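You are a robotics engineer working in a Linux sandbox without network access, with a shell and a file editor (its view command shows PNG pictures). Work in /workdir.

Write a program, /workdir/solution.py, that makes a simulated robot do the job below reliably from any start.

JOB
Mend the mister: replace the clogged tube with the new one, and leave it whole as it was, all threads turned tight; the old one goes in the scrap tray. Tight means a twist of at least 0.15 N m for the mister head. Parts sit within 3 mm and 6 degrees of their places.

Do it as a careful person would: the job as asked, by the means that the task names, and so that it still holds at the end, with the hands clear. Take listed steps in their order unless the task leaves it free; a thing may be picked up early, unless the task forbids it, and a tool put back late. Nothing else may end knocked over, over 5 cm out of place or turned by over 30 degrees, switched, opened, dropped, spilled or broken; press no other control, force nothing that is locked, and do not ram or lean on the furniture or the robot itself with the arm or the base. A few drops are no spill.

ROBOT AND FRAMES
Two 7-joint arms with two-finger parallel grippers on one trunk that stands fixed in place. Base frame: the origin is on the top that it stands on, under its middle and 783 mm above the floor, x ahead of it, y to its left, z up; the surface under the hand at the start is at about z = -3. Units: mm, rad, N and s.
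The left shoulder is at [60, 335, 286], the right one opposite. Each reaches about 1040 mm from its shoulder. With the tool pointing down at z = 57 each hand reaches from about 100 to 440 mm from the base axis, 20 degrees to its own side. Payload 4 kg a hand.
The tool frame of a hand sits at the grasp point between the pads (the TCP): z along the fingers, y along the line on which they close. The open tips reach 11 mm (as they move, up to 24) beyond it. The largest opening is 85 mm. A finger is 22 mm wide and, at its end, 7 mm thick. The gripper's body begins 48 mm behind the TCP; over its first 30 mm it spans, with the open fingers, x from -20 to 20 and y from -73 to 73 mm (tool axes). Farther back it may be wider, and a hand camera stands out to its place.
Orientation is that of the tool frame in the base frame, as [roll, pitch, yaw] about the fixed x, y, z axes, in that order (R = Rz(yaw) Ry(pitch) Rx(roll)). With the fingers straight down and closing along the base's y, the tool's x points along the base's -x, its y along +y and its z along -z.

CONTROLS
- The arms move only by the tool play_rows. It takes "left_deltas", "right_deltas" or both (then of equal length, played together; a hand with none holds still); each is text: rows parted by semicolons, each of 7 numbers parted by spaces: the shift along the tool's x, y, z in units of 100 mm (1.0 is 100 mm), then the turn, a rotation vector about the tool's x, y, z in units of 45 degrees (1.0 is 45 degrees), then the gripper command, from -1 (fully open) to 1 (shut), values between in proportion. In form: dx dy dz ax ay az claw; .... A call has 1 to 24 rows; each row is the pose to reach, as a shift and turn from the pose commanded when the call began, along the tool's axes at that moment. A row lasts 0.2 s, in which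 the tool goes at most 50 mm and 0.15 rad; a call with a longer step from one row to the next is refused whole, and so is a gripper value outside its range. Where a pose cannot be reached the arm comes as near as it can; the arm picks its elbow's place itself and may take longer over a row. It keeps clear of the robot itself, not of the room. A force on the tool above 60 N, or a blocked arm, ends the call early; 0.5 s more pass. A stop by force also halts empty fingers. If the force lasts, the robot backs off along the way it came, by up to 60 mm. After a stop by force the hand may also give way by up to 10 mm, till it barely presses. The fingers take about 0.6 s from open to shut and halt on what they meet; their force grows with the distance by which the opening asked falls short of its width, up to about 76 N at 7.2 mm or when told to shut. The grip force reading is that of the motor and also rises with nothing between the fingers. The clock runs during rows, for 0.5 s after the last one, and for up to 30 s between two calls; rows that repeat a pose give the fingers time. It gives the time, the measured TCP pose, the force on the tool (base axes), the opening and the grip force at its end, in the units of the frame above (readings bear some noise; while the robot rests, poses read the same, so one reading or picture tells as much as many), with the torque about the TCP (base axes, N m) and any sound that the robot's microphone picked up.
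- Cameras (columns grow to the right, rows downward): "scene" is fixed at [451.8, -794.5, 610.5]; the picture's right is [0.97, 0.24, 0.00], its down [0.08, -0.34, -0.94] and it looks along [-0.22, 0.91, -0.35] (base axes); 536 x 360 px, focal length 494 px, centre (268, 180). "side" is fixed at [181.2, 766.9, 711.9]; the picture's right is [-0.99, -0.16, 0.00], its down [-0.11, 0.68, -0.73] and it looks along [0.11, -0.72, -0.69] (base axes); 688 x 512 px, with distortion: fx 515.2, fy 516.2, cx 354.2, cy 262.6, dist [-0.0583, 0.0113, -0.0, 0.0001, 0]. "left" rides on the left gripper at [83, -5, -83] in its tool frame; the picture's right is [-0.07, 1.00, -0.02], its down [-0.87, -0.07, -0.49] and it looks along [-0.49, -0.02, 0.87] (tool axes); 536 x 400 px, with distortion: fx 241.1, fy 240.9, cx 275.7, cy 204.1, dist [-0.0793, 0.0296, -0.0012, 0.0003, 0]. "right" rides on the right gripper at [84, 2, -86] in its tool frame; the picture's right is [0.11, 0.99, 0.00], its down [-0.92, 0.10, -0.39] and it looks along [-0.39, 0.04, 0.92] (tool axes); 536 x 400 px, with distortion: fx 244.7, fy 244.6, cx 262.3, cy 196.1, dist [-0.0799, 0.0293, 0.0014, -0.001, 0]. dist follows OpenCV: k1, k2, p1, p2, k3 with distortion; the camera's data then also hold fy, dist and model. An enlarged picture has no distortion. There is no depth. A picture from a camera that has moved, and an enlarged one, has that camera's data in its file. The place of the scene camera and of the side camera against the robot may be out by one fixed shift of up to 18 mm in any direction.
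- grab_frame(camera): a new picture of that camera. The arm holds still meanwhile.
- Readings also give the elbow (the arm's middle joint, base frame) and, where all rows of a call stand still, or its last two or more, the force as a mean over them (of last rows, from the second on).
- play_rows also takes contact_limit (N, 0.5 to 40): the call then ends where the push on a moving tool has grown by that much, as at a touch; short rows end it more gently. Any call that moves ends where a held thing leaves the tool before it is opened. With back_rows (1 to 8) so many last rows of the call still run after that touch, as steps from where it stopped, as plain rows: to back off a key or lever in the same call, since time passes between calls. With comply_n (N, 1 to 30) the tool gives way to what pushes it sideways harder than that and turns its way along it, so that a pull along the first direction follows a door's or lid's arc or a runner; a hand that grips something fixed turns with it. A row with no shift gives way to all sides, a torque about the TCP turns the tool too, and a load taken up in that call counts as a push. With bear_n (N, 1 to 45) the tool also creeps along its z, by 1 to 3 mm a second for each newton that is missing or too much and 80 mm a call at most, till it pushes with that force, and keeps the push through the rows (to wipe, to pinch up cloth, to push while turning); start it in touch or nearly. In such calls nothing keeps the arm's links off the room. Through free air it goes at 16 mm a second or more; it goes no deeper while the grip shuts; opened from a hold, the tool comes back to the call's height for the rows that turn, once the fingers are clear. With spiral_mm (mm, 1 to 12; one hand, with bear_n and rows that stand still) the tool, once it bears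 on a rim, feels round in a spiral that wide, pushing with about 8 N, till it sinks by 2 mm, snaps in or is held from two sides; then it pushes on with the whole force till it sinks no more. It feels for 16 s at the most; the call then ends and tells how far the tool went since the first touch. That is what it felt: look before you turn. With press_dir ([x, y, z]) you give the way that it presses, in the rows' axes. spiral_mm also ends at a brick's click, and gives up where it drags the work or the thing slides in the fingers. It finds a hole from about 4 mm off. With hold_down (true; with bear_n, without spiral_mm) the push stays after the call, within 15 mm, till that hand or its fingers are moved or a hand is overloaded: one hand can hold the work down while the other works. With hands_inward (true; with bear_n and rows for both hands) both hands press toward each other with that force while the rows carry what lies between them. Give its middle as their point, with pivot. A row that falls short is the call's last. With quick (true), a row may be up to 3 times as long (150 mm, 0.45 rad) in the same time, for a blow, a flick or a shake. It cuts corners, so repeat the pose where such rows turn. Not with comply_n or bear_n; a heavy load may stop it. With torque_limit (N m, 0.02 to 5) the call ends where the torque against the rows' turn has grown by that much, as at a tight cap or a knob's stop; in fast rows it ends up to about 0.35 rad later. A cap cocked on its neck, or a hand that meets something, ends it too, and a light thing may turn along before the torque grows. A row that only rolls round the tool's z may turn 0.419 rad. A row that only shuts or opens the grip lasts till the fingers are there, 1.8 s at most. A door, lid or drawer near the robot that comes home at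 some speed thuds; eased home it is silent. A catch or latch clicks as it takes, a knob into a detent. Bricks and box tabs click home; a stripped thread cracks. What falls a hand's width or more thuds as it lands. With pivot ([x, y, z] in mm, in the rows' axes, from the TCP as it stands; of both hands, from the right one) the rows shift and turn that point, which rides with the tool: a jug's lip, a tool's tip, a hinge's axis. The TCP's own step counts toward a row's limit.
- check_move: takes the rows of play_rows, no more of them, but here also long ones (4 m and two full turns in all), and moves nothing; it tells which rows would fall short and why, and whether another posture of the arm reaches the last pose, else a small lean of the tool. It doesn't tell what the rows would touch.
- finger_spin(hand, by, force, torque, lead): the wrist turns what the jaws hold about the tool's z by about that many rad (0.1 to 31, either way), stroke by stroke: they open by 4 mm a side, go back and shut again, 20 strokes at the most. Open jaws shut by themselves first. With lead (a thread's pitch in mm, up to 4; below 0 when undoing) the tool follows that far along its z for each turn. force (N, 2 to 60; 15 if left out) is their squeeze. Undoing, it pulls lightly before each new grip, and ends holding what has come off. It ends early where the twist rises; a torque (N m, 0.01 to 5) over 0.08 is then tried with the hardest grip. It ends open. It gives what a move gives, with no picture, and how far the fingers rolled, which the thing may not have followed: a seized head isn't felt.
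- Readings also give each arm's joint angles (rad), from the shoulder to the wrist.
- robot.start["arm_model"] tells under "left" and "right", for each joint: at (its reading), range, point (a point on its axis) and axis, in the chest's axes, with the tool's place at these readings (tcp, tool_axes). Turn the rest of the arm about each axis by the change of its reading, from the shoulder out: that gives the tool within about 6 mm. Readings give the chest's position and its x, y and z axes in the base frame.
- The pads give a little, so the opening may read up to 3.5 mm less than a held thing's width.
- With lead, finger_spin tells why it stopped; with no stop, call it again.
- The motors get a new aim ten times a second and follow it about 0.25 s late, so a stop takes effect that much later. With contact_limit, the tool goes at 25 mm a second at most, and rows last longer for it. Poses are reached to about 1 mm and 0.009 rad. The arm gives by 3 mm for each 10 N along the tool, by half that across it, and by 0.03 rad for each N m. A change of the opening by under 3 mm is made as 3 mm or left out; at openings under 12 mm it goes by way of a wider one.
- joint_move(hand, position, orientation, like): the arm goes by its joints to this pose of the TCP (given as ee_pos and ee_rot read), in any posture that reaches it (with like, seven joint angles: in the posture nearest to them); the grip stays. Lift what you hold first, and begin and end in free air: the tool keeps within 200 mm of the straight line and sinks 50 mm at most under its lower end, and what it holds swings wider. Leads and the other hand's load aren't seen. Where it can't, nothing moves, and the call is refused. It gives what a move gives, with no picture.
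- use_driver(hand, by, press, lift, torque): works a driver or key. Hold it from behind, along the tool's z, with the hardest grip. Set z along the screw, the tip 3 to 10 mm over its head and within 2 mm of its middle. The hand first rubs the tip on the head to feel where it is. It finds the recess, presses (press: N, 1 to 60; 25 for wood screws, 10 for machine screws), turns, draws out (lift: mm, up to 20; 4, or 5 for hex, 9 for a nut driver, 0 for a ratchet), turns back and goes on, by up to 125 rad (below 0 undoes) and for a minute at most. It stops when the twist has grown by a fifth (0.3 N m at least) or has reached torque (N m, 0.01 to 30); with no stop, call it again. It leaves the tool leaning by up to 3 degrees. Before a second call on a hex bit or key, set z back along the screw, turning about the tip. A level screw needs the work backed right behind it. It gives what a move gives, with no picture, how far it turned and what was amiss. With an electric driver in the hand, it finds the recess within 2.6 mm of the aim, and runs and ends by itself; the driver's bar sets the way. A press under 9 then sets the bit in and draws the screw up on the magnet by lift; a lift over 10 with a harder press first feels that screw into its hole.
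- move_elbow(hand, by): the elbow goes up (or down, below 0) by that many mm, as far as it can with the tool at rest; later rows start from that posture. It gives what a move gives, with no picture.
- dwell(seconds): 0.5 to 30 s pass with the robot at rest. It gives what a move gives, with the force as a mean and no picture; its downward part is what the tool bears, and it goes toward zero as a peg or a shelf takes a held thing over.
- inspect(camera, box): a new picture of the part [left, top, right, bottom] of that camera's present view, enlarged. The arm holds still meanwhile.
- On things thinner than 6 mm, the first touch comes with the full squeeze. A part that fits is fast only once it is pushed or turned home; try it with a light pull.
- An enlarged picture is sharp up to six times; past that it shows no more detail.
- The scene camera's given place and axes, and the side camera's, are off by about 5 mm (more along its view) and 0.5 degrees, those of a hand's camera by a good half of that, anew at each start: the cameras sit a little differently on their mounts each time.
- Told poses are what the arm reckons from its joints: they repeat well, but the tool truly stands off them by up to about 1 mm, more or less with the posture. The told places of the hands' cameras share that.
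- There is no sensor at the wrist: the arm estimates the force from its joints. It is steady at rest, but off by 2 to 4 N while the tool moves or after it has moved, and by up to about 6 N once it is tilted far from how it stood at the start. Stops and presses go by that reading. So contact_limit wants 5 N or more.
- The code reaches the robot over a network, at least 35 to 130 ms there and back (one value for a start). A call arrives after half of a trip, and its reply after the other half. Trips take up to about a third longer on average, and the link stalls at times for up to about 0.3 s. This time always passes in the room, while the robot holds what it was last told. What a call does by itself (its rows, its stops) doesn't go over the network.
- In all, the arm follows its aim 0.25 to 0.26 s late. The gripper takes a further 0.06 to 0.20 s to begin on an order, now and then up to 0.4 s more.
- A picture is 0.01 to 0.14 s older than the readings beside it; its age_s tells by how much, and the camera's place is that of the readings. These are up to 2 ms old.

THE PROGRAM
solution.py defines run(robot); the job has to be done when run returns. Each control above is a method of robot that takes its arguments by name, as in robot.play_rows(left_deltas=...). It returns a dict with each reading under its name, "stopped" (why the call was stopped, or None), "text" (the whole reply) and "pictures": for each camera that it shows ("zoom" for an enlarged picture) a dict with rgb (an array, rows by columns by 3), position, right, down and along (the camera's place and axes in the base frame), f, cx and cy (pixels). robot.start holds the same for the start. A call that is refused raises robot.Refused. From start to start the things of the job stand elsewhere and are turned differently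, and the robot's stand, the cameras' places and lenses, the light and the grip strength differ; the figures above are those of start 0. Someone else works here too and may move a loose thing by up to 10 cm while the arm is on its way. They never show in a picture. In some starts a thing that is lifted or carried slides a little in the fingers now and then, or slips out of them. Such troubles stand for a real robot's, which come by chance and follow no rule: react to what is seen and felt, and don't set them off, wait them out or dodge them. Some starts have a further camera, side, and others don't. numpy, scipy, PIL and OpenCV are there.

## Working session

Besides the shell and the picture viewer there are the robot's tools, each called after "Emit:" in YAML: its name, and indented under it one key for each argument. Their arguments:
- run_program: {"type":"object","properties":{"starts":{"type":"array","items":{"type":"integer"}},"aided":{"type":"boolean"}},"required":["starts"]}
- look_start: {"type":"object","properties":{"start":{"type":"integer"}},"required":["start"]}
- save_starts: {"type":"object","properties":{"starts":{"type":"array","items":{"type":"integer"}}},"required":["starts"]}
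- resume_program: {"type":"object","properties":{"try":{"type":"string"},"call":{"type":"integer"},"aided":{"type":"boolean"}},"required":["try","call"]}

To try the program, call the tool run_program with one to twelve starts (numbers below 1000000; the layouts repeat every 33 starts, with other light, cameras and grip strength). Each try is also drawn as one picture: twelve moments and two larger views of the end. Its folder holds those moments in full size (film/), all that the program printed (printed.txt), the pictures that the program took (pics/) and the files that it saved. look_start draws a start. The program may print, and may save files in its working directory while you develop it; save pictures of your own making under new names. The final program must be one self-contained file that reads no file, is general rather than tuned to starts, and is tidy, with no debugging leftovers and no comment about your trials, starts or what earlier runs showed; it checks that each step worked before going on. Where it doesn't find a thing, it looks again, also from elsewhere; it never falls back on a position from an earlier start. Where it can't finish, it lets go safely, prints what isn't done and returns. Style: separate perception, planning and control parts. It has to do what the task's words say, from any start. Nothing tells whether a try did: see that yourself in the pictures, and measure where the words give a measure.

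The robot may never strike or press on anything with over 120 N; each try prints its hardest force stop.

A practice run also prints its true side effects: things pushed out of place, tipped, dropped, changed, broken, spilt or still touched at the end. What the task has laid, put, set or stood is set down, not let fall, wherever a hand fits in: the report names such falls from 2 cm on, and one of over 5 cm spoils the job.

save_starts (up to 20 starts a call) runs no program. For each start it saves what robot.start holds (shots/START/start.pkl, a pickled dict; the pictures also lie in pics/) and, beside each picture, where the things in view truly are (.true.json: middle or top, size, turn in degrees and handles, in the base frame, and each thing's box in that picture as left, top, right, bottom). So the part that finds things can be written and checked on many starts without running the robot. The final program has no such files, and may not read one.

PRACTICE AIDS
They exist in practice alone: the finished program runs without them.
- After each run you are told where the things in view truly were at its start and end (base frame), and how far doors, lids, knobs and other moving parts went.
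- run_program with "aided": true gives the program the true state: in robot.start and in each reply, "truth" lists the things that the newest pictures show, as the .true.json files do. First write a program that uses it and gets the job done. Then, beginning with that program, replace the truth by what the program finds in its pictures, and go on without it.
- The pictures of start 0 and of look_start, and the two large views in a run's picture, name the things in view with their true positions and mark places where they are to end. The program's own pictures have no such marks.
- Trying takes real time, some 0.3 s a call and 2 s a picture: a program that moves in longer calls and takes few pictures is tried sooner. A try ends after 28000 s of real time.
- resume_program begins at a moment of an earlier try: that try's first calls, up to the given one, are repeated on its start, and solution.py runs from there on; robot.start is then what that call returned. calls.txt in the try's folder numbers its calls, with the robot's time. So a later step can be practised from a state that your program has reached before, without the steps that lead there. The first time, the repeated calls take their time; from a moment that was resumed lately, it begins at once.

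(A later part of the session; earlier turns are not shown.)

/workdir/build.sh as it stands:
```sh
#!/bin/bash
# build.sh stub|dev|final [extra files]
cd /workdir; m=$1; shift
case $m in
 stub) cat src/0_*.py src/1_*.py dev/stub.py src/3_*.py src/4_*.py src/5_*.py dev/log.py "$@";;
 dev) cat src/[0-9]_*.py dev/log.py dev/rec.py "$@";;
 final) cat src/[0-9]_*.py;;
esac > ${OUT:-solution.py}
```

Emit:
run_program:
  starts: [5016,5017,5018,5019,5020,5021,5022,5023,5024,5025,5026]

```text
start 5016: the program ran to its end; ended at 404 s after 208 calls; force stops 0; side effects: none; picture: runs/029_start5016/film.png
truly, at the start (base frame, mm): mister bottle middle [310.0, 132.0, 66.0], turned 161.0 degrees; new tube middle [378.0, 268.0, 78.0], turned -28.0 degrees; mister head middle [295.0, 134.0, 154.0], turned -5.0 degrees; scrap top [297.0, 335.0, 1.0], turned -116.0 degrees; tube holder middle [378.0, 268.0, 43.0], turned -114.0 degrees; iron rest middle [287.0, -99.0, 11.0], turned -99.0 degrees; scrap tray middle [297.0, 335.0, 13.0], turned -116.0 degrees
truly, at the end (base frame, mm): mister bottle middle [310.0, 131.0, 66.0], turned 166.0 degrees; new tube middle [309.0, 131.0, 82.0], turned -47.0 degrees; mister head middle [295.0, 136.0, 152.0], turned -17.0 degrees; clogged tube middle [308.0, 332.0, 12.0], turned 157.0 degrees; scrap top [297.0, 335.0, 1.0], turned -116.0 degrees; iron rest middle [287.0, -99.0, 11.0], turned -99.0 degrees; tube holder middle [378.0, 268.0, 43.0], turned -114.0 degrees; scrap tray middle [297.0, 335.0, 13.0], turned -116.0 degrees; white napkin middle [600.0, 168.0, -2.0], its own corners [[439.0, 373.0, -2.0], [403.0, 27.0, -2.0], [743.0, -21.0, -2.0], [780.0, 324.0, -2.0]], 100% lying open
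The mister head came tight at 0.60 N m.
Done: the new tube is in, the head is tight and the clogged tube lies in the scrap tray.

start 5017: the program ran to its end; ended at 439 s after 221 calls; force stops 0; side effects: none; picture: runs/029_start5017/film.png
truly, at the start (base frame, mm): mister bottle middle [357.0, 219.0, 51.0], turned -141.0 degrees; new tube middle [348.0, 366.0, 62.0], turned 123.0 degrees; mister head middle [368.0, 227.0, 127.0], turned -141.0 degrees; scrap top [231.0, 374.0, -4.0], turned -95.0 degrees; iron rest middle [275.0, -77.0, 4.0], turned -95.0 degrees; tube holder middle [348.0, 366.0, 32.0], turned -84.0 degrees; lint roller middle [432.0, 708.0, 134.0], turned -67.0 degrees; scrap tray middle [231.0, 374.0, 7.0], turned -95.0 degrees; white napkin middle [568.0, 211.0, -7.0], its own corners [[393.0, 404.0, -7.0], [382.0, 57.0, -7.0], [724.0, 33.0, -6.0], [736.0, 380.0, -7.0]], 100% lying open; lid middle [633.0, 677.0, 377.0], turned -93.0 degrees; laundry detergent middle [633.0, 677.0, 252.0], turned -93.0 degrees; cream shawl middle [551.0, -288.0, 77.0], its own corners [[444.0, -123.0, 75.0], [413.0, -430.0, 76.0], [419.0, -428.0, 81.0], [448.0, -125.0, 81.0]], 28% lying open; maroon wrap middle [527.0, -304.0, 58.0], its own corners [[429.0, -121.0, 53.0], [396.0, -480.0, 54.0], [402.0, -474.0, 59.0], [434.0, -124.0, 58.0]], 29% lying open
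truly, at the end (base frame, mm): mister bottle middle [357.0, 220.0, 51.0], turned -143.0 degrees; new tube middle [356.0, 220.0, 66.0], turned 98.0 degrees; mister head middle [370.0, 217.0, 127.0], turned 167.0 degrees; clogged tube middle [228.0, 386.0, 5.0], turned -33.0 degrees; scrap top [231.0, 374.0, -4.0], turned -95.0 degrees; tube holder middle [348.0, 366.0, 32.0], turned -84.0 degrees; iron rest middle [275.0, -77.0, 4.0], turned -95.0 degrees; white napkin middle [568.0, 211.0, -7.0], its own corners [[393.0, 404.0, -6.0], [382.0, 58.0, -7.0], [724.0, 33.0, -6.0], [736.0, 379.0, -7.0]], 100% lying open; scrap tray middle [231.0, 374.0, 7.0], turned -95.0 degrees
The mister head came tight at 0.82 N m.
Done: the new tube is in, the head is tight and the clogged tube lies in the scrap tray.

start 5018: the program ran to its end; ended at 418 s after 203 calls; force stops 0; side effects: none; picture: runs/029_start5018/film.png
truly, at the start (base frame, mm): mister bottle middle [312.0, 206.0, 63.0], turned -137.0 degrees; new tube middle [275.0, 397.0, 74.0], turned -55.0 degrees; mister head middle [312.0, 192.0, 146.0], turned 89.0 degrees; scrap top [202.0, 367.0, 3.0], turned -86.0 degrees; lint roller middle [358.0, 704.0, 142.0], turned -69.0 degrees; lid middle [585.0, 796.0, 384.0], turned -139.0 degrees; peg basket middle [463.0, 817.0, 586.0], turned -84.0 degrees; cream shawl middle [611.0, -203.0, 85.0], its own corners [[475.0, -61.0, 82.0], [502.0, -369.0, 83.0], [507.0, -366.0, 88.0], [480.0, -62.0, 88.0]], 28% lying open; iron rest middle [301.0, -48.0, 12.0], turned -84.0 degrees; tube holder middle [275.0, 397.0, 42.0], turned -71.0 degrees; maroon wrap middle [590.0, -223.0, 65.0], its own corners [[460.0, -62.0, 60.0], [495.0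, -421.0, 61.0], [499.0, -414.0, 66.0], [465.0, -64.0, 66.0]], 29% lying open; green scarf middle [585.0, -221.0, 52.0], its own corners [[454.0, -62.0, 49.0], [487.0, -406.0, 50.0], [492.0, -403.0, 52.0], [460.0, -63.0, 51.0]], 28% lying open; laundry detergent middle [585.0, 796.0, 259.0], turned -139.0 degrees; striped towel middle [604.0, -221.0, 38.0], its own corners [[459.0, -56.0, 33.0], [493.0, -409.0, 34.0], [498.0, -409.0, 40.0], [465.0, -58.0, 39.0]], 27% lying open; navy towel middle [615.0, -209.0, 13.0], its own corners [[473.0, -48.0, 10.0], [508.0, -391.0, 10.0], [513.0, -391.0, 16.0], [479.0, -49.0, 17.0]], 28% lying open
truly, at the end (base frame, mm): mister bottle middle [312.0, 205.0, 63.0], turned -136.0 degrees; new tube middle [312.0, 205.0, 78.0], turned -108.0 degrees; mister head middle [326.0, 202.0, 144.0], turned 167.0 degrees; clogged tube middle [194.0, 374.0, 13.0], turned -7.0 degrees; scrap top [202.0, 367.0, 3.0], turned -86.0 degrees; iron rest middle [301.0, -48.0, 12.0], turned -84.0 degrees; scrap tray middle [202.0, 367.0, 15.0], turned -86.0 degrees; tube holder middle [275.0, 397.0, 42.0], turned -71.0 degrees; white napkin middle [535.0, 290.0, 0.0], its own corners [[327.0, 447.0, 0.0], [380.0, 105.0, 0.0], [721.0, 144.0, 1.0], [668.0, 487.0, 0.0]], 100% lying open
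The mister head came tight at 0.78 N m.
Done: the new tube is in, the head is tight and the clogged tube lies in the scrap tray.

start 5019: the program ran to its end; ended at 461 s after 206 calls; force stops 0; side effects: none; picture: runs/029_start5019/film.png
truly, at the start (base frame, mm): mister bottle middle [340.0, 193.0, 55.0], turned -178.0 degrees; new tube middle [283.0, 321.0, 67.0], turned -46.0 degrees; mister head middle [327.0, 189.0, 136.0], turned 16.0 degrees; scrap top [188.0, 323.0, -3.0], turned -84.0 degrees; tube holder middle [283.0, 321.0, 35.0], turned -126.0 degrees; laundry detergent middle [590.0, 654.0, 252.0], turned -94.0 degrees; iron rest middle [324.0, -101.0, 6.0], turned -81.0 degrees; peg basket middle [439.0, 771.0, 572.0], turned -81.0 degrees; lint roller middle [366.0, 748.0, 135.0], turned -15.0 degrees; scrap tray middle [188.0, 323.0, 7.0], turned -84.0 degrees; white napkin middle [540.0, 249.0, -7.0], its own corners [[323.0, 394.0, -6.0], [396.0, 55.0, -7.0], [734.0, 113.0, -6.0], [663.0, 453.0, -6.0]], 100% lying open
truly, at the end (base frame, mm): mister bottle middle [340.0, 193.0, 55.0], turned -180.0 degrees; new tube middle [340.0, 192.0, 71.0], turned -55.0 degrees; mister head middle [344.0, 206.0, 135.0], turned -107.0 degrees; clogged tube middle [186.0, 334.0, 6.0], turned -170.0 degrees; scrap top [188.0, 323.0, -3.0], turned -84.0 degrees; tube holder middle [283.0, 321.0, 35.0], turned -126.0 degrees; iron rest middle [324.0, -101.0, 6.0], turned -81.0 degrees; scrap tray middle [188.0, 323.0, 7.0], turned -84.0 degrees; white napkin middle [540.0, 249.0, -7.0], its own corners [[323.0, 394.0, -6.0], [396.0, 55.0, -7.0], [734.0, 113.0, -6.0], [663.0, 453.0, -6.0]], 100% lying open
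The mister head came tight at 0.74 N m.
Done: the new tube is in, the head is tight and the clogged tube lies in the scrap tray.

start 5020: the program ran to its end; ended at 514 s after 250 calls; force stops 0; side effects: none; picture: runs/029_start5020/film.png
truly, at the start (base frame, mm): mister bottle middle [279.0, 337.0, 59.0], turned -161.0 degrees; new tube middle [334.0, 535.0, 71.0], turned 45.0 degrees; mister head middle [293.0, 342.0, 142.0], turned -161.0 degrees; scrap top [239.0, 546.0, -3.0], turned -103.0 degrees; cream shawl middle [569.0, -57.0, 78.0], its own corners [[453.0, 101.0, 76.0], [440.0, -207.0, 76.0], [445.0, -205.0, 82.0], [457.0, 99.0, 82.0]], 28% lying open; maroon wrap middle [546.0, -75.0, 58.0], its own corners [[438.0, 102.0, 54.0], [426.0, -258.0, 55.0], [431.0, -252.0, 59.0], [443.0, 100.0, 59.0]], 29% lying open; iron rest middle [282.0, 137.0, 5.0], turned -92.0 degrees; green scarf middle [541.0, -72.0, 45.0], its own corners [[432.0, 103.0, 42.0], [420.0, -242.0, 43.0], [426.0, -240.0, 45.0], [438.0, 101.0, 44.0]], 28% lying open; tube holder middle [334.0, 535.0, 37.0], turned -55.0 degrees; striped towel middle [560.0, -74.0, 31.0], its own corners [[438.0, 108.0, 27.0], [426.0, -246.0, 28.0], [431.0, -246.0, 33.0], [443.0, 106.0, 33.0]], 27% lying open; navy towel middle [572.0, -64.0, 7.0], its own corners [[453.0, 114.0, 3.0], [442.0, -230.0, 3.0], [448.0, -231.0, 10.0], [458.0, 112.0, 10.0]], 28% lying open; white napkin middle [558.0, 442.0, -7.0], its own corners [[372.0, 624.0, -6.0], [380.0, 278.0, -7.0], [724.0, 273.0, -6.0], [716.0, 620.0, -6.0]], 100% lying open; scrap tray middle [239.0, 546.0, 8.0], turned -103.0 degrees
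truly, at the end (base frame, mm): mister bottle middle [280.0, 338.0, 59.0], turned -171.0 degrees; new tube middle [280.0, 338.0, 75.0], turned 74.0 degrees; mister head middle [271.0, 327.0, 142.0], turned 52.0 degrees; clogged tube middle [230.0, 548.0, 7.0], turned -7.0 degrees; scrap top [239.0, 546.0, -3.0], turned -103.0 degrees; iron rest middle [282.0, 137.0, 5.0], turned -92.0 degrees; tube holder middle [334.0, 536.0, 37.0], turned -55.0 degrees; scrap tray middle [239.0, 546.0, 8.0], turned -103.0 degrees; white napkin middle [558.0, 442.0, -7.0], its own corners [[372.0, 624.0, -6.0], [381.0, 278.0, -7.0], [724.0, 273.0, -6.0], [716.0, 620.0, -6.0]], 100% lying open; green scarf middle [541.0, -72.0, 45.0], its own corners [[432.0, 103.0, 42.0], [420.0, -242.0, 43.0], [426.0, -240.0, 45.0], [438.0, 101.0, 44.0]], 28% lying open; maroon wrap middle [546.0, -75.0, 58.0], its own corners [[438.0, 102.0, 54.0], [426.0, -258.0, 55.0], [431.0, -252.0, 59.0], [443.0, 100.0, 59.0]], 29% lying open; cream shawl middle [569.0, -57.0, 78.0], its own corners [[453.0, 101.0, 76.0], [440.0, -207.0, 76.0], [445.0, -205.0, 82.0], [457.0, 99.0, 82.0]], 28% lying open; striped towel middle [560.0, -74.0, 31.0], its own corners [[438.0, 108.0, 27.0], [426.0, -246.0, 28.0], [431.0, -246.0, 33.0], [443.0, 106.0, 33.0]], 27% lying open
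The mister head came tight at 0.80 N m.
Done: the new tube is in, the head is tight and the clogged tube lies in the scrap tray.

start 5021: the program ran to its end; ended at 437 s after 213 calls; force stops 0; side effects: none; picture: runs/029_start5021/film.png
truly, at the start (base frame, mm): mister bottle middle [236.0, 219.0, 53.0], turned -177.0 degrees; new tube middle [232.0, 483.0, 64.0], turned 33.0 degrees; mister head middle [238.0, 232.0, 130.0], turned -100.0 degrees; scrap top [154.0, 427.0, -4.0], turned -90.0 degrees; iron rest middle [273.0, 4.0, 4.0], turned -82.0 degrees; lid middle [502.0, 781.0, 376.0], turned -43.0 degrees; tube holder middle [232.0, 483.0, 33.0], turned -78.0 degrees; laundry detergent middle [502.0, 781.0, 251.0], turned -43.0 degrees; white napkin middle [494.0, 350.0, -8.0], its own corners [[280.0, 499.0, -7.0], [347.0, 159.0, -8.0], [686.0, 211.0, -7.0], [621.0, 552.0, -7.0]], 100% lying open; cream shawl middle [589.0, -140.0, 77.0], its own corners [[447.0, -3.0, 75.0], [486.0, -310.0, 75.0], [491.0, -307.0, 81.0], [452.0, -4.0, 81.0]], 28% lying open; maroon wrap middle [569.0, -161.0, 57.0], its own corners [[433.0, -5.0, 53.0], [481.0, -362.0, 54.0], [485.0, -355.0, 58.0], [438.0, -6.0, 58.0]], 29% lying open; lint roller middle [329.0, 821.0, 135.0], turned -61.0 degrees; green scarf middle [563.0, -159.0, 44.0], its own corners [[427.0, -5.0, 41.0], [472.0, -347.0, 42.0], [477.0, -344.0, 44.0], [433.0, -6.0, 43.0]], 28% lying open; scrap tray middle [154.0, 427.0, 6.0], turned -90.0 degrees; striped towel middle [582.0, -158.0, 30.0], its own corners [[431.0, 1.0, 26.0], [479.0, -350.0, 27.0], [484.0, -350.0, 32.0], [437.0, 0.0, 32.0]], 27% lying open; navy towel middle [593.0, -146.0, 6.0], its own corners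 [[445.0, 10.0, 2.0], [492.0, -332.0, 2.0], [498.0, -331.0, 9.0], [451.0, 9.0, 9.0]], 28% lying open
truly, at the end (base frame, mm): mister bottle middle [235.0, 220.0, 53.0], turned 179.0 degrees; new tube middle [236.0, 219.0, 67.0], turned 76.0 degrees; mister head middle [228.0, 231.0, 130.0], turned -56.0 degrees; clogged tube middle [151.0, 441.0, 5.0], turned -176.0 degrees; scrap top [154.0, 427.0, -4.0], turned -90.0 degrees; iron rest middle [273.0, 4.0, 4.0], turned -82.0 degrees; scrap tray middle [154.0, 427.0, 6.0], turned -90.0 degrees; tube holder middle [233.0, 483.0, 33.0], turned -78.0 degrees; white napkin middle [494.0, 350.0, -8.0], its own corners [[280.0, 499.0, -7.0], [347.0, 159.0, -8.0], [686.0, 211.0, -7.0], [621.0, 552.0, -7.0]], 100% lying open; green scarf middle [563.0, -159.0, 44.0], its own corners [[427.0, -5.0, 41.0], [472.0, -347.0, 42.0], [477.0, -344.0, 44.0], [433.0, -6.0, 43.0]], 28% lying open; maroon wrap middle [569.0, -161.0, 57.0], its own corners [[433.0, -5.0, 53.0], [481.0, -362.0, 54.0], [485.0, -355.0, 58.0], [438.0, -6.0, 58.0]], 29% lying open
The mister head came tight at 0.69 N m.
Done: the new tube is in, the head is tight and the clogged tube lies in the scrap tray.

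start 5022: the program ran to its end; ended at 568 s after 254 calls; force stops 0; side effects: none; picture: runs/029_start5022/film.png
truly, at the start (base frame, mm): mister bottle middle [260.0, 351.0, 68.0], turned -100.0 degrees; new tube middle [242.0, 537.0, 80.0], turned 131.0 degrees; mister head middle [262.0, 366.0, 154.0], turned -100.0 degrees; scrap top [138.0, 531.0, 3.0], turned -67.0 degrees; tube holder middle [242.0, 537.0, 45.0], turned -83.0 degrees; laundry detergent middle [452.0, 910.0, 259.0], turned -94.0 degrees; white napkin middle [502.0, 465.0, 0.0], its own corners [[284.0, 608.0, 0.0], [361.0, 269.0, 0.0], [698.0, 332.0, 1.0], [622.0, 671.0, 0.0]], 100% lying open; iron rest middle [290.0, 74.0, 12.0], turned -95.0 degrees; cream shawl middle [612.0, -22.0, 85.0], its own corners [[466.0, 110.0, 82.0], [515.0, -195.0, 83.0], [519.0, -192.0, 89.0], [471.0, 110.0, 88.0]], 28% lying open; lint roller middle [246.0, 931.0, 141.0], turned -52.0 degrees; maroon wrap middle [593.0, -44.0, 65.0], its own corners [[452.0, 109.0, 60.0], [511.0, -247.0, 61.0], [515.0, -240.0, 66.0], [457.0, 107.0, 66.0]], 29% lying open; green scarf middle [587.0, -42.0, 52.0], its own corners [[446.0, 108.0, 49.0], [502.0, -233.0, 50.0], [507.0, -230.0, 52.0], [452.0, 107.0, 51.0]], 28% lying open; scrap tray middle [138.0, 531.0, 15.0], turned -67.0 degrees
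truly, at the end (base frame, mm): mister bottle middle [260.0, 352.0, 68.0], turned -103.0 degrees; new tube middle [260.0, 352.0, 84.0], turned 104.0 degrees; mister head middle [252.0, 339.0, 154.0], turned 55.0 degrees; clogged tube middle [136.0, 527.0, 14.0], turned 62.0 degrees; scrap top [138.0, 531.0, 3.0], turned -67.0 degrees; iron rest middle [290.0, 74.0, 12.0], turned -95.0 degrees; tube holder middle [242.0, 537.0, 45.0], turned -83.0 degrees; scrap tray middle [138.0, 531.0, 15.0], turned -67.0 degrees; white napkin middle [502.0, 465.0, 0.0], its own corners [[284.0, 608.0, 0.0], [361.0, 269.0, 0.0], [698.0, 332.0, 1.0], [622.0, 671.0, 0.0]], 100% lying open
Trying to screw the head on tight: the mister head slipped out of the fingers.
The mister head came tight at 0.78 N m.
Done: the new tube is in, the head is tight and the clogged tube lies in the scrap tray.

start 5023: the program ran to its end; ended at 475 s after 226 calls; force stops 0; side effects: none; picture: runs/029_start5023/film.png
truly, at the start (base frame, mm): mister bottle middle [273.0, 78.0, 65.0], turned 156.0 degrees; new tube middle [351.0, 187.0, 77.0], turned -128.0 degrees; mister head middle [270.0, 92.0, 152.0], turned -77.0 degrees; scrap top [248.0, 268.0, 2.0], turned -85.0 degrees; lint roller middle [503.0, 553.0, 140.0], turned -128.0 degrees; tube holder middle [351.0, 187.0, 43.0], turned -70.0 degrees; scrap tray middle [248.0, 268.0, 13.0], turned -85.0 degrees; laundry detergent middle [701.0, 464.0, 257.0], turned -117.0 degrees; iron rest middle [282.0, -207.0, 12.0], turned -90.0 degrees; white napkin middle [567.0, 84.0, -1.0], its own corners [[406.0, 289.0, -1.0], [370.0, -57.0, -2.0], [710.0, -105.0, -1.0], [747.0, 240.0, -1.0]], 100% lying open
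truly, at the end (base frame, mm): mister bottle middle [274.0, 77.0, 65.0], turned 159.0 degrees; new tube middle [273.0, 77.0, 82.0], turned -148.0 degrees; mister head middle [287.0, 84.0, 151.0], turned -153.0 degrees; clogged tube middle [252.0, 272.0, 13.0], turned -174.0 degrees; scrap top [248.0, 268.0, 2.0], turned -85.0 degrees; tube holder middle [351.0, 187.0, 43.0], turned -70.0 degrees; iron rest middle [282.0, -207.0, 12.0], turned -90.0 degrees; scrap tray middle [248.0, 268.0, 13.0], turned -85.0 degrees; white napkin middle [567.0, 84.0, -1.0], its own corners [[406.0, 289.0, -1.0], [371.0, -56.0, -2.0], [710.0, -105.0, 0.0], [747.0, 240.0, -1.0]], 100% lying open
The mister head came tight at 0.67 N m.
Done: the new tube is in, the head is tight and the clogged tube lies in the scrap tray.

start 5024: the program ran to its end; ended at 489 s after 236 calls; force stops 0; side effects: none; picture: runs/029_start5024/film.png
truly, at the start (base frame, mm): mister bottle middle [213.0, 90.0, 55.0], turned -149.0 degrees; new tube middle [316.0, 243.0, 66.0], turned -37.0 degrees; mister head middle [224.0, 97.0, 131.0], turned -149.0 degrees; scrap top [188.0, 308.0, -1.0], turned -86.0 degrees; tube holder middle [316.0, 243.0, 35.0], turned -63.0 degrees; scrap tray middle [188.0, 308.0, 10.0], turned -86.0 degrees; lint roller middle [451.0, 633.0, 137.0], turned -131.0 degrees; iron rest middle [267.0, -154.0, 8.0], turned -89.0 degrees; white napkin middle [529.0, 169.0, -5.0], its own corners [[345.0, 354.0, -4.0], [350.0, 7.0, -5.0], [693.0, -2.0, -4.0], [689.0, 345.0, -4.0]], 100% lying open
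truly, at the end (base frame, mm): mister bottle middle [214.0, 88.0, 55.0], turned -153.0 degrees; new tube middle [215.0, 89.0, 70.0], turned -110.0 degrees; mister head middle [203.0, 81.0, 131.0], turned 33.0 degrees; clogged tube middle [192.0, 327.0, 8.0], turned -165.0 degrees; scrap top [188.0, 308.0, -1.0], turned -86.0 degrees; iron rest middle [267.0, -154.0, 8.0], turned -89.0 degrees; tube holder middle [316.0, 243.0, 35.0], turned -63.0 degrees; scrap tray middle [188.0, 308.0, 10.0], turned -86.0 degrees; white napkin middle [529.0, 169.0, -5.0], its own corners [[345.0, 354.0, -4.0], [350.0, 7.0, -5.0], [693.0, -2.0, -4.0], [689.0, 345.0, -4.0]], 100% lying open
The mister head came tight at 0.93 N m.
Done: the new tube is in, the head is tight and the clogged tube lies in the scrap tray.

start 5025: the program ran to its end; ended at 447 s after 219 calls; force stops 0; side effects: none; picture: runs/029_start5025/film.png
truly, at the start (base frame, mm): mister bottle middle [328.0, 149.0, 53.0], turned 141.0 degrees; new tube middle [341.0, 266.0, 65.0], turned 114.0 degrees; mister head middle [315.0, 153.0, 135.0], turned -15.0 degrees; scrap top [239.0, 274.0, -6.0], turned -103.0 degrees; tube holder middle [341.0, 266.0, 33.0], turned -137.0 degrees; iron rest middle [279.0, -194.0, 3.0], turned -102.0 degrees; white napkin middle [567.0, 113.0, -9.0], its own corners [[395.0, 308.0, -9.0], [379.0, -39.0, -9.0], [721.0, -68.0, -8.0], [737.0, 279.0, -8.0]], 100% lying open; scrap tray middle [239.0, 274.0, 5.0], turned -103.0 degrees; lint roller middle [552.0, 613.0, 134.0], turned -91.0 degrees; lid middle [669.0, 527.0, 375.0], turned -94.0 degrees; laundry detergent middle [669.0, 527.0, 250.0], turned -94.0 degrees
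truly, at the end (base frame, mm): mister bottle middle [329.0, 149.0, 53.0], turned 137.0 degrees; new tube middle [329.0, 150.0, 69.0], turned 99.0 degrees; mister head middle [323.0, 136.0, 133.0], turned 68.0 degrees; clogged tube middle [244.0, 286.0, 4.0], turned 165.0 degrees; scrap top [239.0, 274.0, -6.0], turned -103.0 degrees; tube holder middle [341.0, 266.0, 33.0], turned -137.0 degrees; scrap tray middle [239.0, 274.0, 5.0], turned -103.0 degrees; white napkin middle [567.0, 113.0, -9.0], its own corners [[395.0, 308.0, -9.0], [379.0, -39.0, -9.0], [721.0, -68.0, -8.0], [737.0, 279.0, -8.0]], 100% lying open; iron rest middle [279.0, -194.0, 3.0], turned -102.0 degrees
The mister head came tight at 0.87 N m.
Done: the new tube is in, the head is tight and the clogged tube lies in the scrap tray.

start 5026: the program ran to its end; ended at 532 s after 253 calls; force stops 0; side effects: none; picture: runs/029_start5026/film.png
truly, at the start (base frame, mm): mister bottle middle [258.0, 158.0, 57.0], turned 140.0 degrees; new tube middle [283.0, 333.0, 67.0], turned 167.0 degrees; mister head middle [245.0, 161.0, 133.0], turned -13.0 degrees; scrap top [183.0, 311.0, 2.0], turned -90.0 degrees; lint roller middle [347.0, 662.0, 140.0], turned -94.0 degrees; iron rest middle [291.0, -103.0, 10.0], turned -83.0 degrees; lid middle [583.0, 702.0, 382.0], turned -92.0 degrees; tube holder middle [283.0, 333.0, 37.0], turned -117.0 degrees; peg basket middle [439.0, 764.0, 578.0], turned -83.0 degrees; laundry detergent middle [583.0, 702.0, 257.0], turned -92.0 degrees; cream shawl middle [605.0, -254.0, 83.0], its own corners [[466.0, -114.0, 81.0], [499.0, -421.0, 81.0], [504.0, -418.0, 87.0], [471.0, -115.0, 87.0]], 28% lying open; white napkin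 middle [520.0, 238.0, -2.0], its own corners [[309.0, 392.0, -1.0], [369.0, 50.0, -2.0], [709.0, 96.0, -1.0], [650.0, 438.0, -1.0]], 100% lying open; maroon wrap middle [584.0, -274.0, 63.0], its own corners [[451.0, -115.0, 59.0], [492.0, -473.0, 60.0], [496.0, -466.0, 64.0], [456.0, -117.0, 64.0]], 29% lying open; scrap tray middle [183.0, 311.0, 12.0], turned -90.0 degrees; green scarf middle [579.0, -272.0, 50.0], its own corners [[445.0, -115.0, 47.0], [484.0, -459.0, 48.0], [489.0, -456.0, 50.0], [451.0, -116.0, 49.0]], 28% lying open
truly, at the end (base frame, mm): mister bottle middle [257.0, 157.0, 57.0], turned 147.0 degrees; new tube middle [257.0, 157.0, 71.0], turned -98.0 degrees; mister head middle [270.0, 155.0, 132.0], turned 171.0 degrees; clogged tube middle [193.0, 318.0, 11.0], turned 178.0 degrees; scrap top [183.0, 311.0, 2.0], turned -90.0 degrees; iron rest middle [291.0, -103.0, 10.0], turned -83.0 degrees; tube holder middle [283.0, 333.0, 37.0], turned -117.0 degrees; scrap tray middle [183.0, 311.0, 12.0], turned -90.0 degrees; white napkin middle [520.0, 238.0, -1.0], its own corners [[309.0, 392.0, -1.0], [369.0, 50.0, -2.0], [709.0, 96.0, -1.0], [650.0, 437.0, -1.0]], 100% lying open
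Trying to screw the head on tight: the left arm was stopped (stopped in row 3 (left hand): the arm was blocked (upper arm on something outside); the commanded pose is now the measured one).
The mister head came tight at 0.74 N m.
Done: the new tube is in, the head is tight and the clogged tube lies in the scrap tray.
```

```bash
cd /workdir && ls runs/029_start5026 && head -3 runs/029_start5026/calls.txt | cut -c1-300 && grep -n -i "block" runs/029_start5026/calls.txt | cut -c1-300; sed -n 150,215p runs/029_start5026/calls.txt | cut -c1-170; grep -l "blocked" runs/*/log.txt runs/*/printed.txt 2>/dev/null
```

```text
calls.txt
film
film.png
pics
printed.txt
solution.py
1 5.3 s joint_move
2 10.3 s joint_move
3 11.1 s play_rows
150 287.1 s play_rows
151 288.7 s play_rows
152 291.0 s play_rows
153 293.6 s play_rows
154 295.7 s play_rows
155 296.5 s play_rows
156 297.3 s play_rows
157 297.4 s grab_frame
158 297.4 s grab_frame
159 298.5 s play_rows
160 298.6 s grab_frame
161 298.7 s grab_frame
162 300.1 s play_rows
163 300.9 s play_rows
164 302.6 s play_rows
165 304.0 s play_rows
166 321.1 s play_rows
167 326.9 s play_rows
168 329.1 s play_rows
169 330.3 s play_rows
170 340.2 s joint_move
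171 341.1 s play_rows
172 341.2 s grab_frame
173 341.2 s grab_frame
174 342.5 s play_rows
175 345.6 s play_rows
176 347.4 s play_rows
177 352.8 s play_rows
178 354.4 s play_rows
179 355.5 s play_rows
180 365.5 s joint_move
181 366.2 s play_rows
182 366.3 s grab_frame
183 366.4 s grab_frame
184 367.7 s play_rows
185 368.5 s play_rows
186 371.9 s play_rows
187 373.4 s play_rows
188 378.8 s play_rows
189 381.2 s play_rows
190 382.4 s play_rows
191 392.0 s joint_move
192 392.8 s play_rows
193 392.9 s grab_frame
194 392.9 s grab_frame
195 394.1 s play_rows
196 397.3 s play_rows
197 399.0 s play_rows
198 404.4 s play_rows
199 413.0 s play_rows
200 419.1 s play_rows
201 420.7 s play_rows
202 421.9 s play_rows
203 430.9 s joint_move
204 431.7 s play_rows
205 431.8 s grab_frame
206 431.9 s grab_frame
207 433.1 s play_rows
208 436.3 s play_rows
209 437.9 s play_rows
210 444.4 s play_rows
211 449.8 s play_rows
212 455.2 s play_rows
213 456.6 s play_rows
214 457.7 s play_rows
215 467.7 s joint_move
runs/012_start3/log.txt
runs/013_start3/log.txt
runs/014_start3/log.txt
runs/005_start0/printed.txt
runs/013_start3/printed.txt
runs/014_start3/printed.txt
runs/029_start5026/printed.txt
```

View /workdir/runs/029_start5026/film.png

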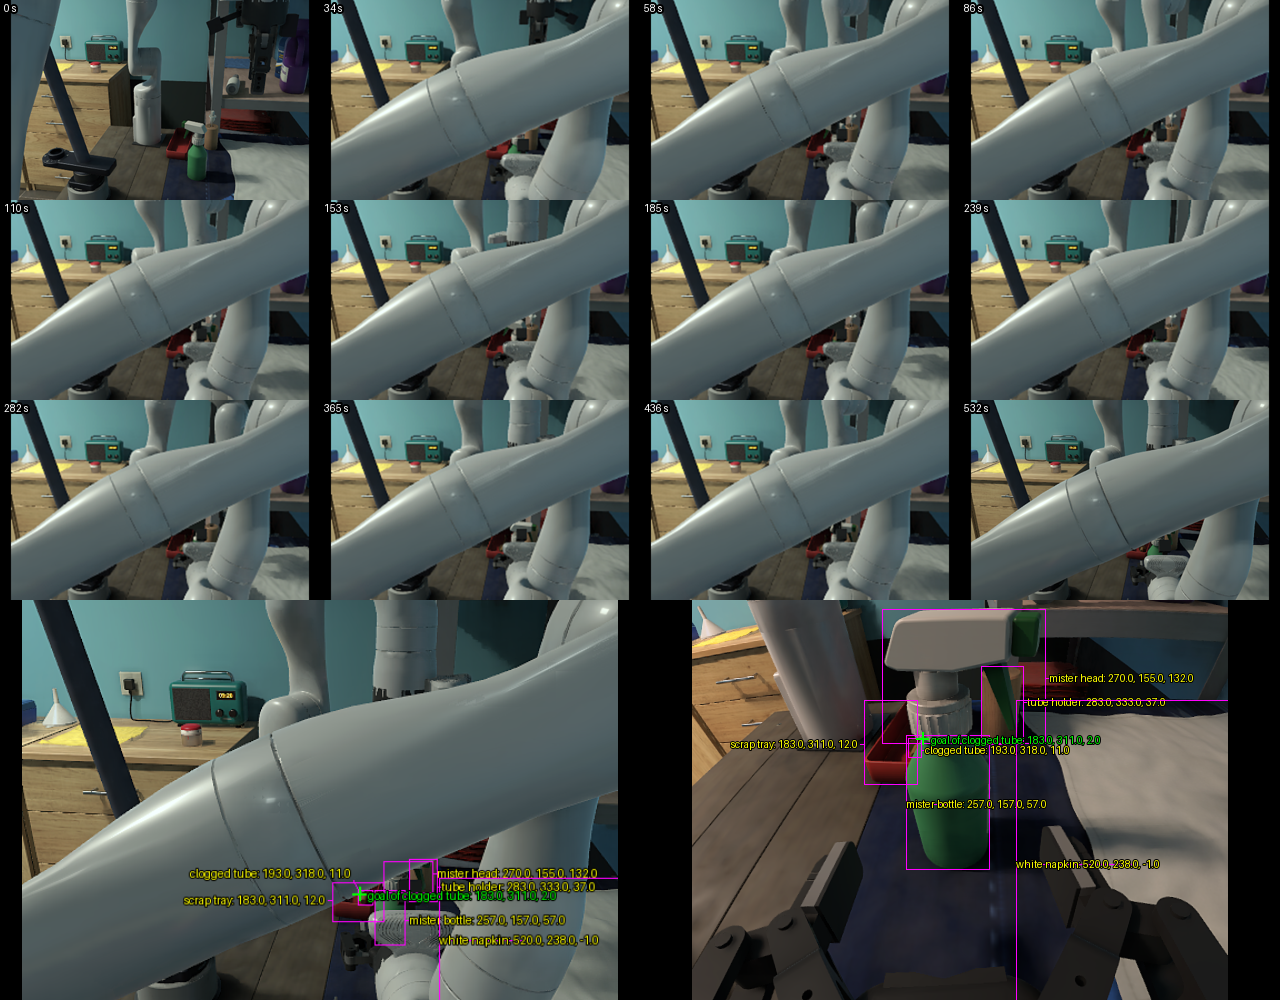

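```bash
cd /workdir && cp solution.py dev/final_029.py && ./build.sh dev && grep -h "blocked" runs/01[234]_start3/log.txt | cut -c1-420; grep -h blocked runs/005_start0/printed.txt | cut -c1-400
```

```text
41 t 60.5 play_ roll<regrip_head<unscrew_head<park_head [9] L [339.9, 195.8, 206.4] F [1.9, 0.0, 0.0] Mz -0.06 0.48 w 46.1 q [-0.6, 0.5, -1.5, 2.1, 0.6, 1.1, -0.8] stopped in row 9 (left hand): the arm was blocked (upper arm on something outside); the commanded pose is now the measured one ['the left upper arm leant on something, up to 62 N', 'hardest press of base, trunk or arm so far: 33 N', 'stops so far: 1', 'sto
49 t 74.7 play_ roll<regrip_head<unscrew_head<park_head [9] L [341.4, 196.0, 208.8] F [1.6, -0.3, -1.1] Mz -0.03 0.39 w 46.1 q [-0.6, 0.5, -1.5, 2.1, 0.6, 1.1, -1.3] stopped in row 7 (left hand): the arm was blocked (upper arm on something outside); the commanded pose is now the measured one ['the left upper arm leant on something, up to 23 N', 'hardest press of base, trunk or arm so far: 45 N', 'stops so far: 2', 's
71 t 103.4 play_ roll<regrip_head<unscrew_head<park_head [9] L [339.5, 194.7, 208.5] F [1.4, 1.1, 0.2] Mz 0.12 0.16 w 46.1 q [-0.6, 0.5, -1.5, 2.0, 0.6, 1.1, -0.9] stopped in row 9 (left hand): the arm was blocked (upper arm on something outside); the commanded pose is now the measured one ['the left upper arm leant on something, up to 27 N', 'hardest press of base, trunk or arm so far: 45 N', 'stops so far: 3', 'sto
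78 t 115.9 play_ roll<regrip_head<unscrew_head<park_head [9] L [340.2, 194.3, 210.5] F [0.6, -0.1, -0.6] Mz 0.19 0.39 w 46.1 q [-0.6, 0.5, -1.5, 2.0, 0.6, 1.1, -1.3] stopped in row 7 (left hand): the arm was blocked (upper arm on something outside); the commanded pose is now the measured one ['the left upper arm leant on something, up to 23 N', 'hardest press of base, trunk or arm so far: 45 N', 'stops so far: 4', 's
100 t 144.6 play_ roll<regrip_head<unscrew_head<park_head [9] L [340.0, 194.9, 210.3] F [0.0, 0.1, 0.3] Mz 0.1 0.53 w 46.3 q [-0.6, 0.5, -1.5, 2.0, 0.6, 1.1, -0.9] stopped in row 9 (left hand): the arm was blocked (upper arm on something outside); the commanded pose is now the measured one ['the left upper arm leant on something, up to 24 N', 'hardest press of base, trunk or arm so far: 45 N', 'stops so far: 5', 'sto
107 t 158.1 play_ roll<regrip_head<unscrew_head<park_head [9] L [340.4, 195.3, 211.7] F [-0.7, 0.2, -0.8] Mz 0.17 0.43 w 46.3 q [-0.6, 0.5, -1.5, 2.0, 0.6, 1.1, -1.1] stopped in row 7 (left hand): the arm was blocked (upper arm on something outside); the commanded pose is now the measured one ['the left upper arm leant on something, up to 21 N', 'hardest press of base, trunk or arm so far: 58 N', 'stops so far: 6', '
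129 t 186.8 play_ roll<regrip_head<unscrew_head<park_head [9] L [339.5, 194.4, 209.7] F [0.7, 2.0, 1.2] Mz -0.06 0.39 w 46.3 q [-0.6, 0.5, -1.5, 2.0, 0.6, 1.1, -0.9] stopped in row 9 (left hand): the arm was blocked (upper arm on something outside); the commanded pose is now the measured one ['the left upper arm leant on something, up to 27 N', 'hardest press of base, trunk or arm so far: 58 N', 'stops so far: 7', 's
136 t 199.5 play_ roll<regrip_head<unscrew_head<park_head [9] L [340.0, 194.5, 211.9] F [0.3, -0.6, -0.6] Mz -0.09 0.52 w 46.3 q [-0.6, 0.5, -1.5, 2.0, 0.6, 1.1, -1.0] stopped in row 8 (left hand): the arm was blocked (upper arm on something outside); the commanded pose is now the measured one ['the left upper arm leant on something, up to 24 N', 'hardest press of base, trunk or arm so far: 58 N', 'stops so far: 8', 
158 t 227.8 play_ roll<regrip_head<unscrew_head<park_head [9] L [340.2, 195.2, 210.0] F [1.5, -0.7, -0.2] Mz -0.15 0.26 w 46.3 q [-0.6, 0.5, -1.5, 2.0, 0.6, 1.1, -0.9] stopped in row 9 (left hand): the arm was blocked (upper arm on something outside); the commanded pose is now the measured one ['the left upper arm leant on something, up to 23 N', 'hardest press of base, trunk or arm so far: 58 N', 'stops so far: 9', 
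165 t 241.1 play_ roll<regrip_head<unscrew_head<park_head [9] L [340.9, 196.1, 211.6] F [1.3, -0.8, -1.3] Mz 0.19 0.29 w 46.3 q [-0.6, 0.5, -1.5, 2.0, 0.6, 1.1, -1.3] stopped in row 7 (left hand): the arm was blocked (upper arm on something outside); the commanded pose is now the measured one ['the left upper arm leant on something, up to 26 N', 'hardest press of base, trunk or arm so far: 58 N', 'stops so far: 10', 
161 t 240.0 play_ roll<run_head_down<screw_head_on<_run_code [4, 0.45] L [340.7, 193.8, 174.3] F [0.7, 0.3, -0.6] Mz 0.12 0.25 w 23.7 q [-0.5, 0.5, -1.3, 2.1, 0.6, 1.0, 2.6] stopped in row 3 (left hand): the arm was blocked (upper arm on something outside); the commanded pose is now the measured one ['the left upper arm leant on something, up to 64 N', 'hardest press of base, trunk or arm so far: 62 N', 'stops so far
173 t 252.9 play_ move<regrip_head<run_head_down<screw_head_on [2] L [340.0, 190.8, 190.2] F [1.6, -0.5, -1.3] Mz 0.15 0.21 w 46.1 q [-0.5, 0.6, -1.4, 2.1, 0.7, 1.1, 2.8] stopped in row 2 (left hand): the arm was blocked (upper arm on something outside); the commanded pose is now the measured one ['the left upper arm leant on something, up to 45 N', 'hardest press of base, trunk or arm so far: 71 N', 'stops so far: 2
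193 t 284.9 play_ roll<run_head_down<screw_head_on<_run_code [24, 0.45] L [341.7, 196.1, 176.7] F [0.3, 0.6, -5.1] Mz -0.06 0.35 w 23.7 q [-0.5, 0.5, -1.3, 2.1, 0.7, 1.0, 0.4] stopped in row 9 (left hand): the arm was blocked (upper arm on something outside); the commanded pose is now the measured one ['the left upper arm leant on something, up to 68 N', 'hardest press of base, trunk or arm so far: 71 N', 'stops so f
204 t 296.5 play_ roll<run_head_down<screw_head_on<_run_code [22, 0.45] L [343.3, 197.2, 180.2] F [-0.3, -0.9, -3.4] Mz 0.1 0.38 w 23.7 q [-0.5, 0.5, -1.4, 2.1, 0.7, 1.0, 0.7] stopped in row 2 (left hand): the arm was blocked (upper arm on something outside); the commanded pose is now the measured one ['the left upper arm leant on something, up to 75 N', 'hardest press of base, trunk or arm so far: 73 N', 'stops so f
215 t 307.1 play_ roll<run_head_down<screw_head_on<_run_code [20, 0.45] L [343.6, 198.0, 182.9] F [-1.2, -0.3, -3.6] Mz 0.1 0.23 w 23.7 q [-0.5, 0.6, -1.4, 2.1, 0.7, 1.1, 0.8] stopped in row 1 (left hand): the arm was blocked (upper arm on something outside); the commanded pose is now the measured one ['the left upper arm leant on something, up to 73 N', 'hardest press of base, trunk or arm so far: 73 N', 'stops so f
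218 t 310.6 play_ roll<run_head_down<screw_head_on<_run_code [2] L [344.4, 198.5, 185.1] F [-0.7, -1.2, -3.0] Mz -0.09 0.22 w 23.7 q [-0.5, 0.6, -1.4, 2.1, 0.7, 1.1, 0.9] stopped in row 2 (left hand): the arm was blocked (upper arm on something outside); the commanded pose is now the measured one ['the left upper arm leant on something, up to 72 N', 'hardest press of base, trunk or arm so far: 73 N', 'stops so far: 6
221 t 313.3 play_ roll<run_head_down<screw_head_on<_run_code [2] L [344.3, 199.2, 187.8] F [-0.3, -2.3, -3.4] Mz 0.03 0.23 w 23.7 q [-0.5, 0.6, -1.4, 2.1, 0.7, 1.1, 0.9] stopped in row 1 (left hand): the arm was blocked (upper arm on something outside); the commanded pose is now the measured one ['the left upper arm leant on something, up to 71 N', 'hardest press of base, trunk or arm so far: 73 N', 'stops so far: 7'
225 t 317.2 play_ roll<run_head_down<screw_head_on<_run_code [2] L [345.6, 200.2, 190.4] F [-1.4, -2.8, -5.0] Mz 0.01 0.06 w 23.7 q [-0.5, 0.6, -1.5, 2.1, 0.7, 1.1, 1.0] stopped in row 2 (left hand): the arm was blocked (upper arm on something outside); the commanded pose is now the measured one ['the left upper arm leant on something, up to 70 N', 'hardest press of base, trunk or arm so far: 73 N', 'stops so far: 8'
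226 t 318.2 play_ roll<run_head_down<screw_head_on<_run_code [18, 0.45] L [346.1, 200.9, 193.8] F [-0.5, -0.2, -5.7] Mz 0.08 0.07 w 23.7 q [-0.5, 0.6, -1.5, 2.1, 0.7, 1.1, 1.0] stopped in row 2 (left hand): the arm was blocked (upper arm on something outside); the commanded pose is now the measured one ['the left upper arm leant on something, up to 70 N', 'hardest press of base, trunk or arm so far: 73 N', 'stops so 
230 t 322.3 play_ roll<run_head_down<screw_head_on<_run_code [2] L [347.0, 202.1, 197.3] F [-1.3, -0.3, -5.5] Mz -0.12 0.29 w 23.7 q [-0.5, 0.6, -1.5, 2.1, 0.8, 1.1, 1.1] stopped in row 2 (left hand): the arm was blocked (upper arm on something outside); the commanded pose is now the measured one ['the left upper arm leant on something, up to 69 N', 'hardest press of base, trunk or arm so far: 73 N', 'stops so far: 1
233 t 325.2 play_ roll<run_head_down<screw_head_on<_run_code [2] L [347.6, 202.6, 199.4] F [0.2, -0.6, -4.7] Mz 0.12 0.42 w 23.7 q [-0.5, 0.6, -1.5, 2.1, 0.8, 1.1, 1.1] stopped in row 2 (left hand): the arm was blocked (upper arm on something outside); the commanded pose is now the measured one ['the left upper arm leant on something, up to 70 N', 'hardest press of base, trunk or arm so far: 73 N', 'stops so far: 11'
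235 t 327.3 play_ roll<run_head_down<screw_head_on<_run_code [2] L [347.8, 203.6, 201.5] F [1.2, -1.0, -3.5] Mz 0.12 0.36 w 23.7 q [-0.5, 0.6, -1.5, 2.1, 0.8, 1.2, 1.1] stopped in row 2 (left hand): the arm was blocked (upper arm on something outside); the commanded pose is now the measured one ['the left upper arm leant on something, up to 70 N', 'hardest press of base, trunk or arm so far: 73 N', 'stops so far: 12'
237 t 329.2 play_ roll<run_head_down<screw_head_on<_run_code [17, 0.45] L [347.9, 203.8, 203.5] F [0.3, -1.6, -5.9] Mz 0.03 0.33 w 23.7 q [-0.5, 0.6, -1.5, 2.1, 0.8, 1.2, 1.2] stopped in row 2 (left hand): the arm was blocked (upper arm on something outside); the commanded pose is now the measured one ['the left upper arm leant on something, up to 65 N', 'hardest press of base, trunk or arm so far: 73 N', 'stops so f
239 t 331.4 play_ roll<run_head_down<screw_head_on<_run_code [2] L [348.0, 204.5, 206.1] F [-0.5, 0.1, -4.8] Mz 0.18 0.36 w 23.7 q [-0.5, 0.6, -1.5, 2.1, 0.8, 1.2, 1.2] stopped in row 2 (left hand): the arm was blocked (upper arm on something outside); the commanded pose is now the measured one ['the left upper arm leant on something, up to 70 N', 'hardest press of base, trunk or arm so far: 73 N', 'stops so far: 14'
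242 t 334.4 play_ roll<run_head_down<screw_head_on<_run_code [2] L [348.4, 205.3, 208.0] F [0.6, -1.7, -4.1] Mz 0.13 0.55 w 23.7 q [-0.5, 0.6, -1.5, 2.1, 0.8, 1.2, 1.2] stopped in row 2 (left hand): the arm was blocked (upper arm on something outside); the commanded pose is now the measured one ['the left upper arm leant on something, up to 69 N', 'hardest press of base, trunk or arm so far: 73 N', 'stops so far: 15'
245 t 337.1 play_ roll<run_head_down<screw_head_on<_run_code [2] L [348.4, 206.0, 210.8] F [0.4, -1.0, -4.2] Mz -0.02 0.41 w 23.7 q [-0.5, 0.6, -1.6, 2.1, 0.8, 1.2, 1.3] stopped in row 1 (left hand): the arm was blocked (upper arm on something outside); the commanded pose is now the measured one ['the left upper arm leant on something, up to 71 N', 'hardest press of base, trunk or arm so far: 73 N', 'stops so far: 16
248 t 339.9 play_ roll<run_head_down<screw_head_on<_run_code [15, 0.45] L [348.7, 206.6, 213.6] F [-1.3, -2.9, -8.7] Mz -0.17 0.51 w 23.7 q [-0.5, 0.6, -1.6, 2.1, 0.8, 1.2, 1.3] stopped in row 2 (left hand): the arm was blocked (upper arm on something outside); the commanded pose is now the measured one ['the left upper arm leant on something, up to 69 N', 'hardest press of base, trunk or arm so far: 73 N', 'stops so
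252 t 344.0 play_ roll<run_head_down<screw_head_on<_run_code [2] L [350.8, 207.5, 218.1] F [-0.5, -2.3, -3.8] Mz 0.14 0.54 w 23.7 q [-0.5, 0.6, -1.6, 2.1, 0.8, 1.2, 1.4] stopped in row 2 (left hand): the arm was blocked (upper arm on something outside); the commanded pose is now the measured one ['the left upper arm leant on something, up to 65 N', 'hardest press of base, trunk or arm so far: 73 N', 'stops so far: 18
255 t 347.3 play_ roll<run_head_down<screw_head_on<_run_code [2] L [350.7, 208.0, 221.0] F [0.1, -3.6, -5.9] Mz 0.08 0.61 w 23.7 q [-0.5, 0.6, -1.6, 2.1, 0.8, 1.2, 1.4] stopped in row 2 (left hand): the arm was blocked (upper arm on something outside); the commanded pose is now the measured one ['the left upper arm leant on something, up to 71 N', 'hardest press of base, trunk or arm so far: 73 N', 'stops so far: 19'
258 t 350.4 play_ roll<run_head_down<screw_head_on<_run_code [2] L [350.8, 208.4, 223.7] F [0.8, -1.9, -5.6] Mz 0.17 0.56 w 23.7 q [-0.6, 0.6, -1.6, 2.1, 0.8, 1.3, 1.4] stopped in row 2 (left hand): the arm was blocked (upper arm on something outside); the commanded pose is now the measured one ['the left upper arm leant on something, up to 70 N', 'hardest press of base, trunk or arm so far: 73 N', 'stops so far: 20'
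259 t 351.4 play_ roll<run_head_down<screw_head_on<_run_code [14, 0.45] L [351.0, 208.9, 227.3] F [1.3, -1.4, -4.7] Mz -0.06 0.52 w 23.7 q [-0.6, 0.6, -1.6, 2.1, 0.8, 1.3, 1.5] stopped in row 2 (left hand): the arm was blocked (upper arm on something outside); the commanded pose is now the measured one ['the left upper arm leant on something, up to 72 N', 'hardest press of base, trunk or arm so far: 73 N', 'stops so 
262 t 354.7 play_ roll<run_head_down<screw_head_on<_run_code [2] L [351.7, 209.2, 227.5] F [-1.1, -1.9, -6.3] Mz 0.15 0.12 w 23.7 q [-0.6, 0.6, -1.6, 2.1, 0.8, 1.3, 1.5] stopped in row 2 (left hand): the arm was blocked (upper arm on something outside); the commanded pose is now the measured one ['the left upper arm leant on something, up to 57 N', 'hardest press of base, trunk or arm so far: 73 N', 'stops so far: 22
267 t 360.2 play_ move<let_go<screw_head_on<_run_code [3] L [349.6, 204.5, 241.1] F [0.0, -0.4, -0.7] Mz 0.12 0.27 w 46.1 q [-0.6, 0.6, -1.7, 2.1, 0.8, 1.3, 1.6] stopped in row 2 (left hand): the arm was blocked; the commanded pose is now the measured one ['the left upper arm leant on something, up to 69 N', 'hardest press of base, trunk or arm so far: 73 N', 'stops so far: 23', 'stopped in row 2 (left hand): the arm
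195 t 293.7 play_ roll<tighten_by_half_a_turn<screw_head_on<_run_code [24, 0.4] L [340.8, 195.6, 173.8] F [-0.5, -1.2, -3.4] Mz 0.08 0.4 w 23.7 q [-0.5, 0.5, -1.3, 2.1, 0.6, 1.0, 2.2] stopped in row 24 (left hand): the arm was blocked (upper arm on something outside); the commanded pose is now the measured one ['the left upper arm leant on something, up to 68 N', 'hardest press of base, trunk or arm so far: 67 N', 's
211 t 330.8 play_ roll<tighten_by_half_a_turn<screw_head_on<_run_code [24, 0.4] L [342.1, 195.4, 174.2] F [1.2, 0.5, -0.2] Mz 0.07 0.47 w 23.7 q [-0.5, 0.6, -1.4, 2.1, 0.7, 1.0, 2.0] stopped in row 22 (left hand): the arm was blocked (upper arm on something outside); the commanded pose is now the measured one ['the left upper arm leant on something, up to 59 N', 'hardest press of base, trunk or arm so far: 67 N', 'st
 right t 8.2 [304.4, 39.0, 79.3] [2.904, -1.362, 1.748] F [-1.6, 0.0, -1.2] M [0.11, -0.01, -0.13] w 85.1 g 0.0 q [-0.688, 2.14, -1.269, 2.405, -0.485, -0.49, 2.707] stop stopped in row 20 (right hand): the arm was blocked (upper arm on something outside); the commanded pose is now the measured one ["right joints allow a turn about the tool's z of: [5.934, -2.443]", 'the right upper arm leant on s
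 right t 10.0 [311.3, 57.9, 75.9] [2.925, -1.358, 1.719] F [-1.9, -0.6, -2.2] M [0.37, -0.13, -0.12] w 85.1 g 0.0 q [-0.613, 2.142, -1.29, 2.372, -0.407, -0.515, 2.618] stop stopped in row 3 (right hand): the arm was blocked (upper arm on something outside); the commanded pose is now the measured one ["right joints allow a turn about the tool's z of: [5.76, -2.793]", 'the right upper arm leant on 
```

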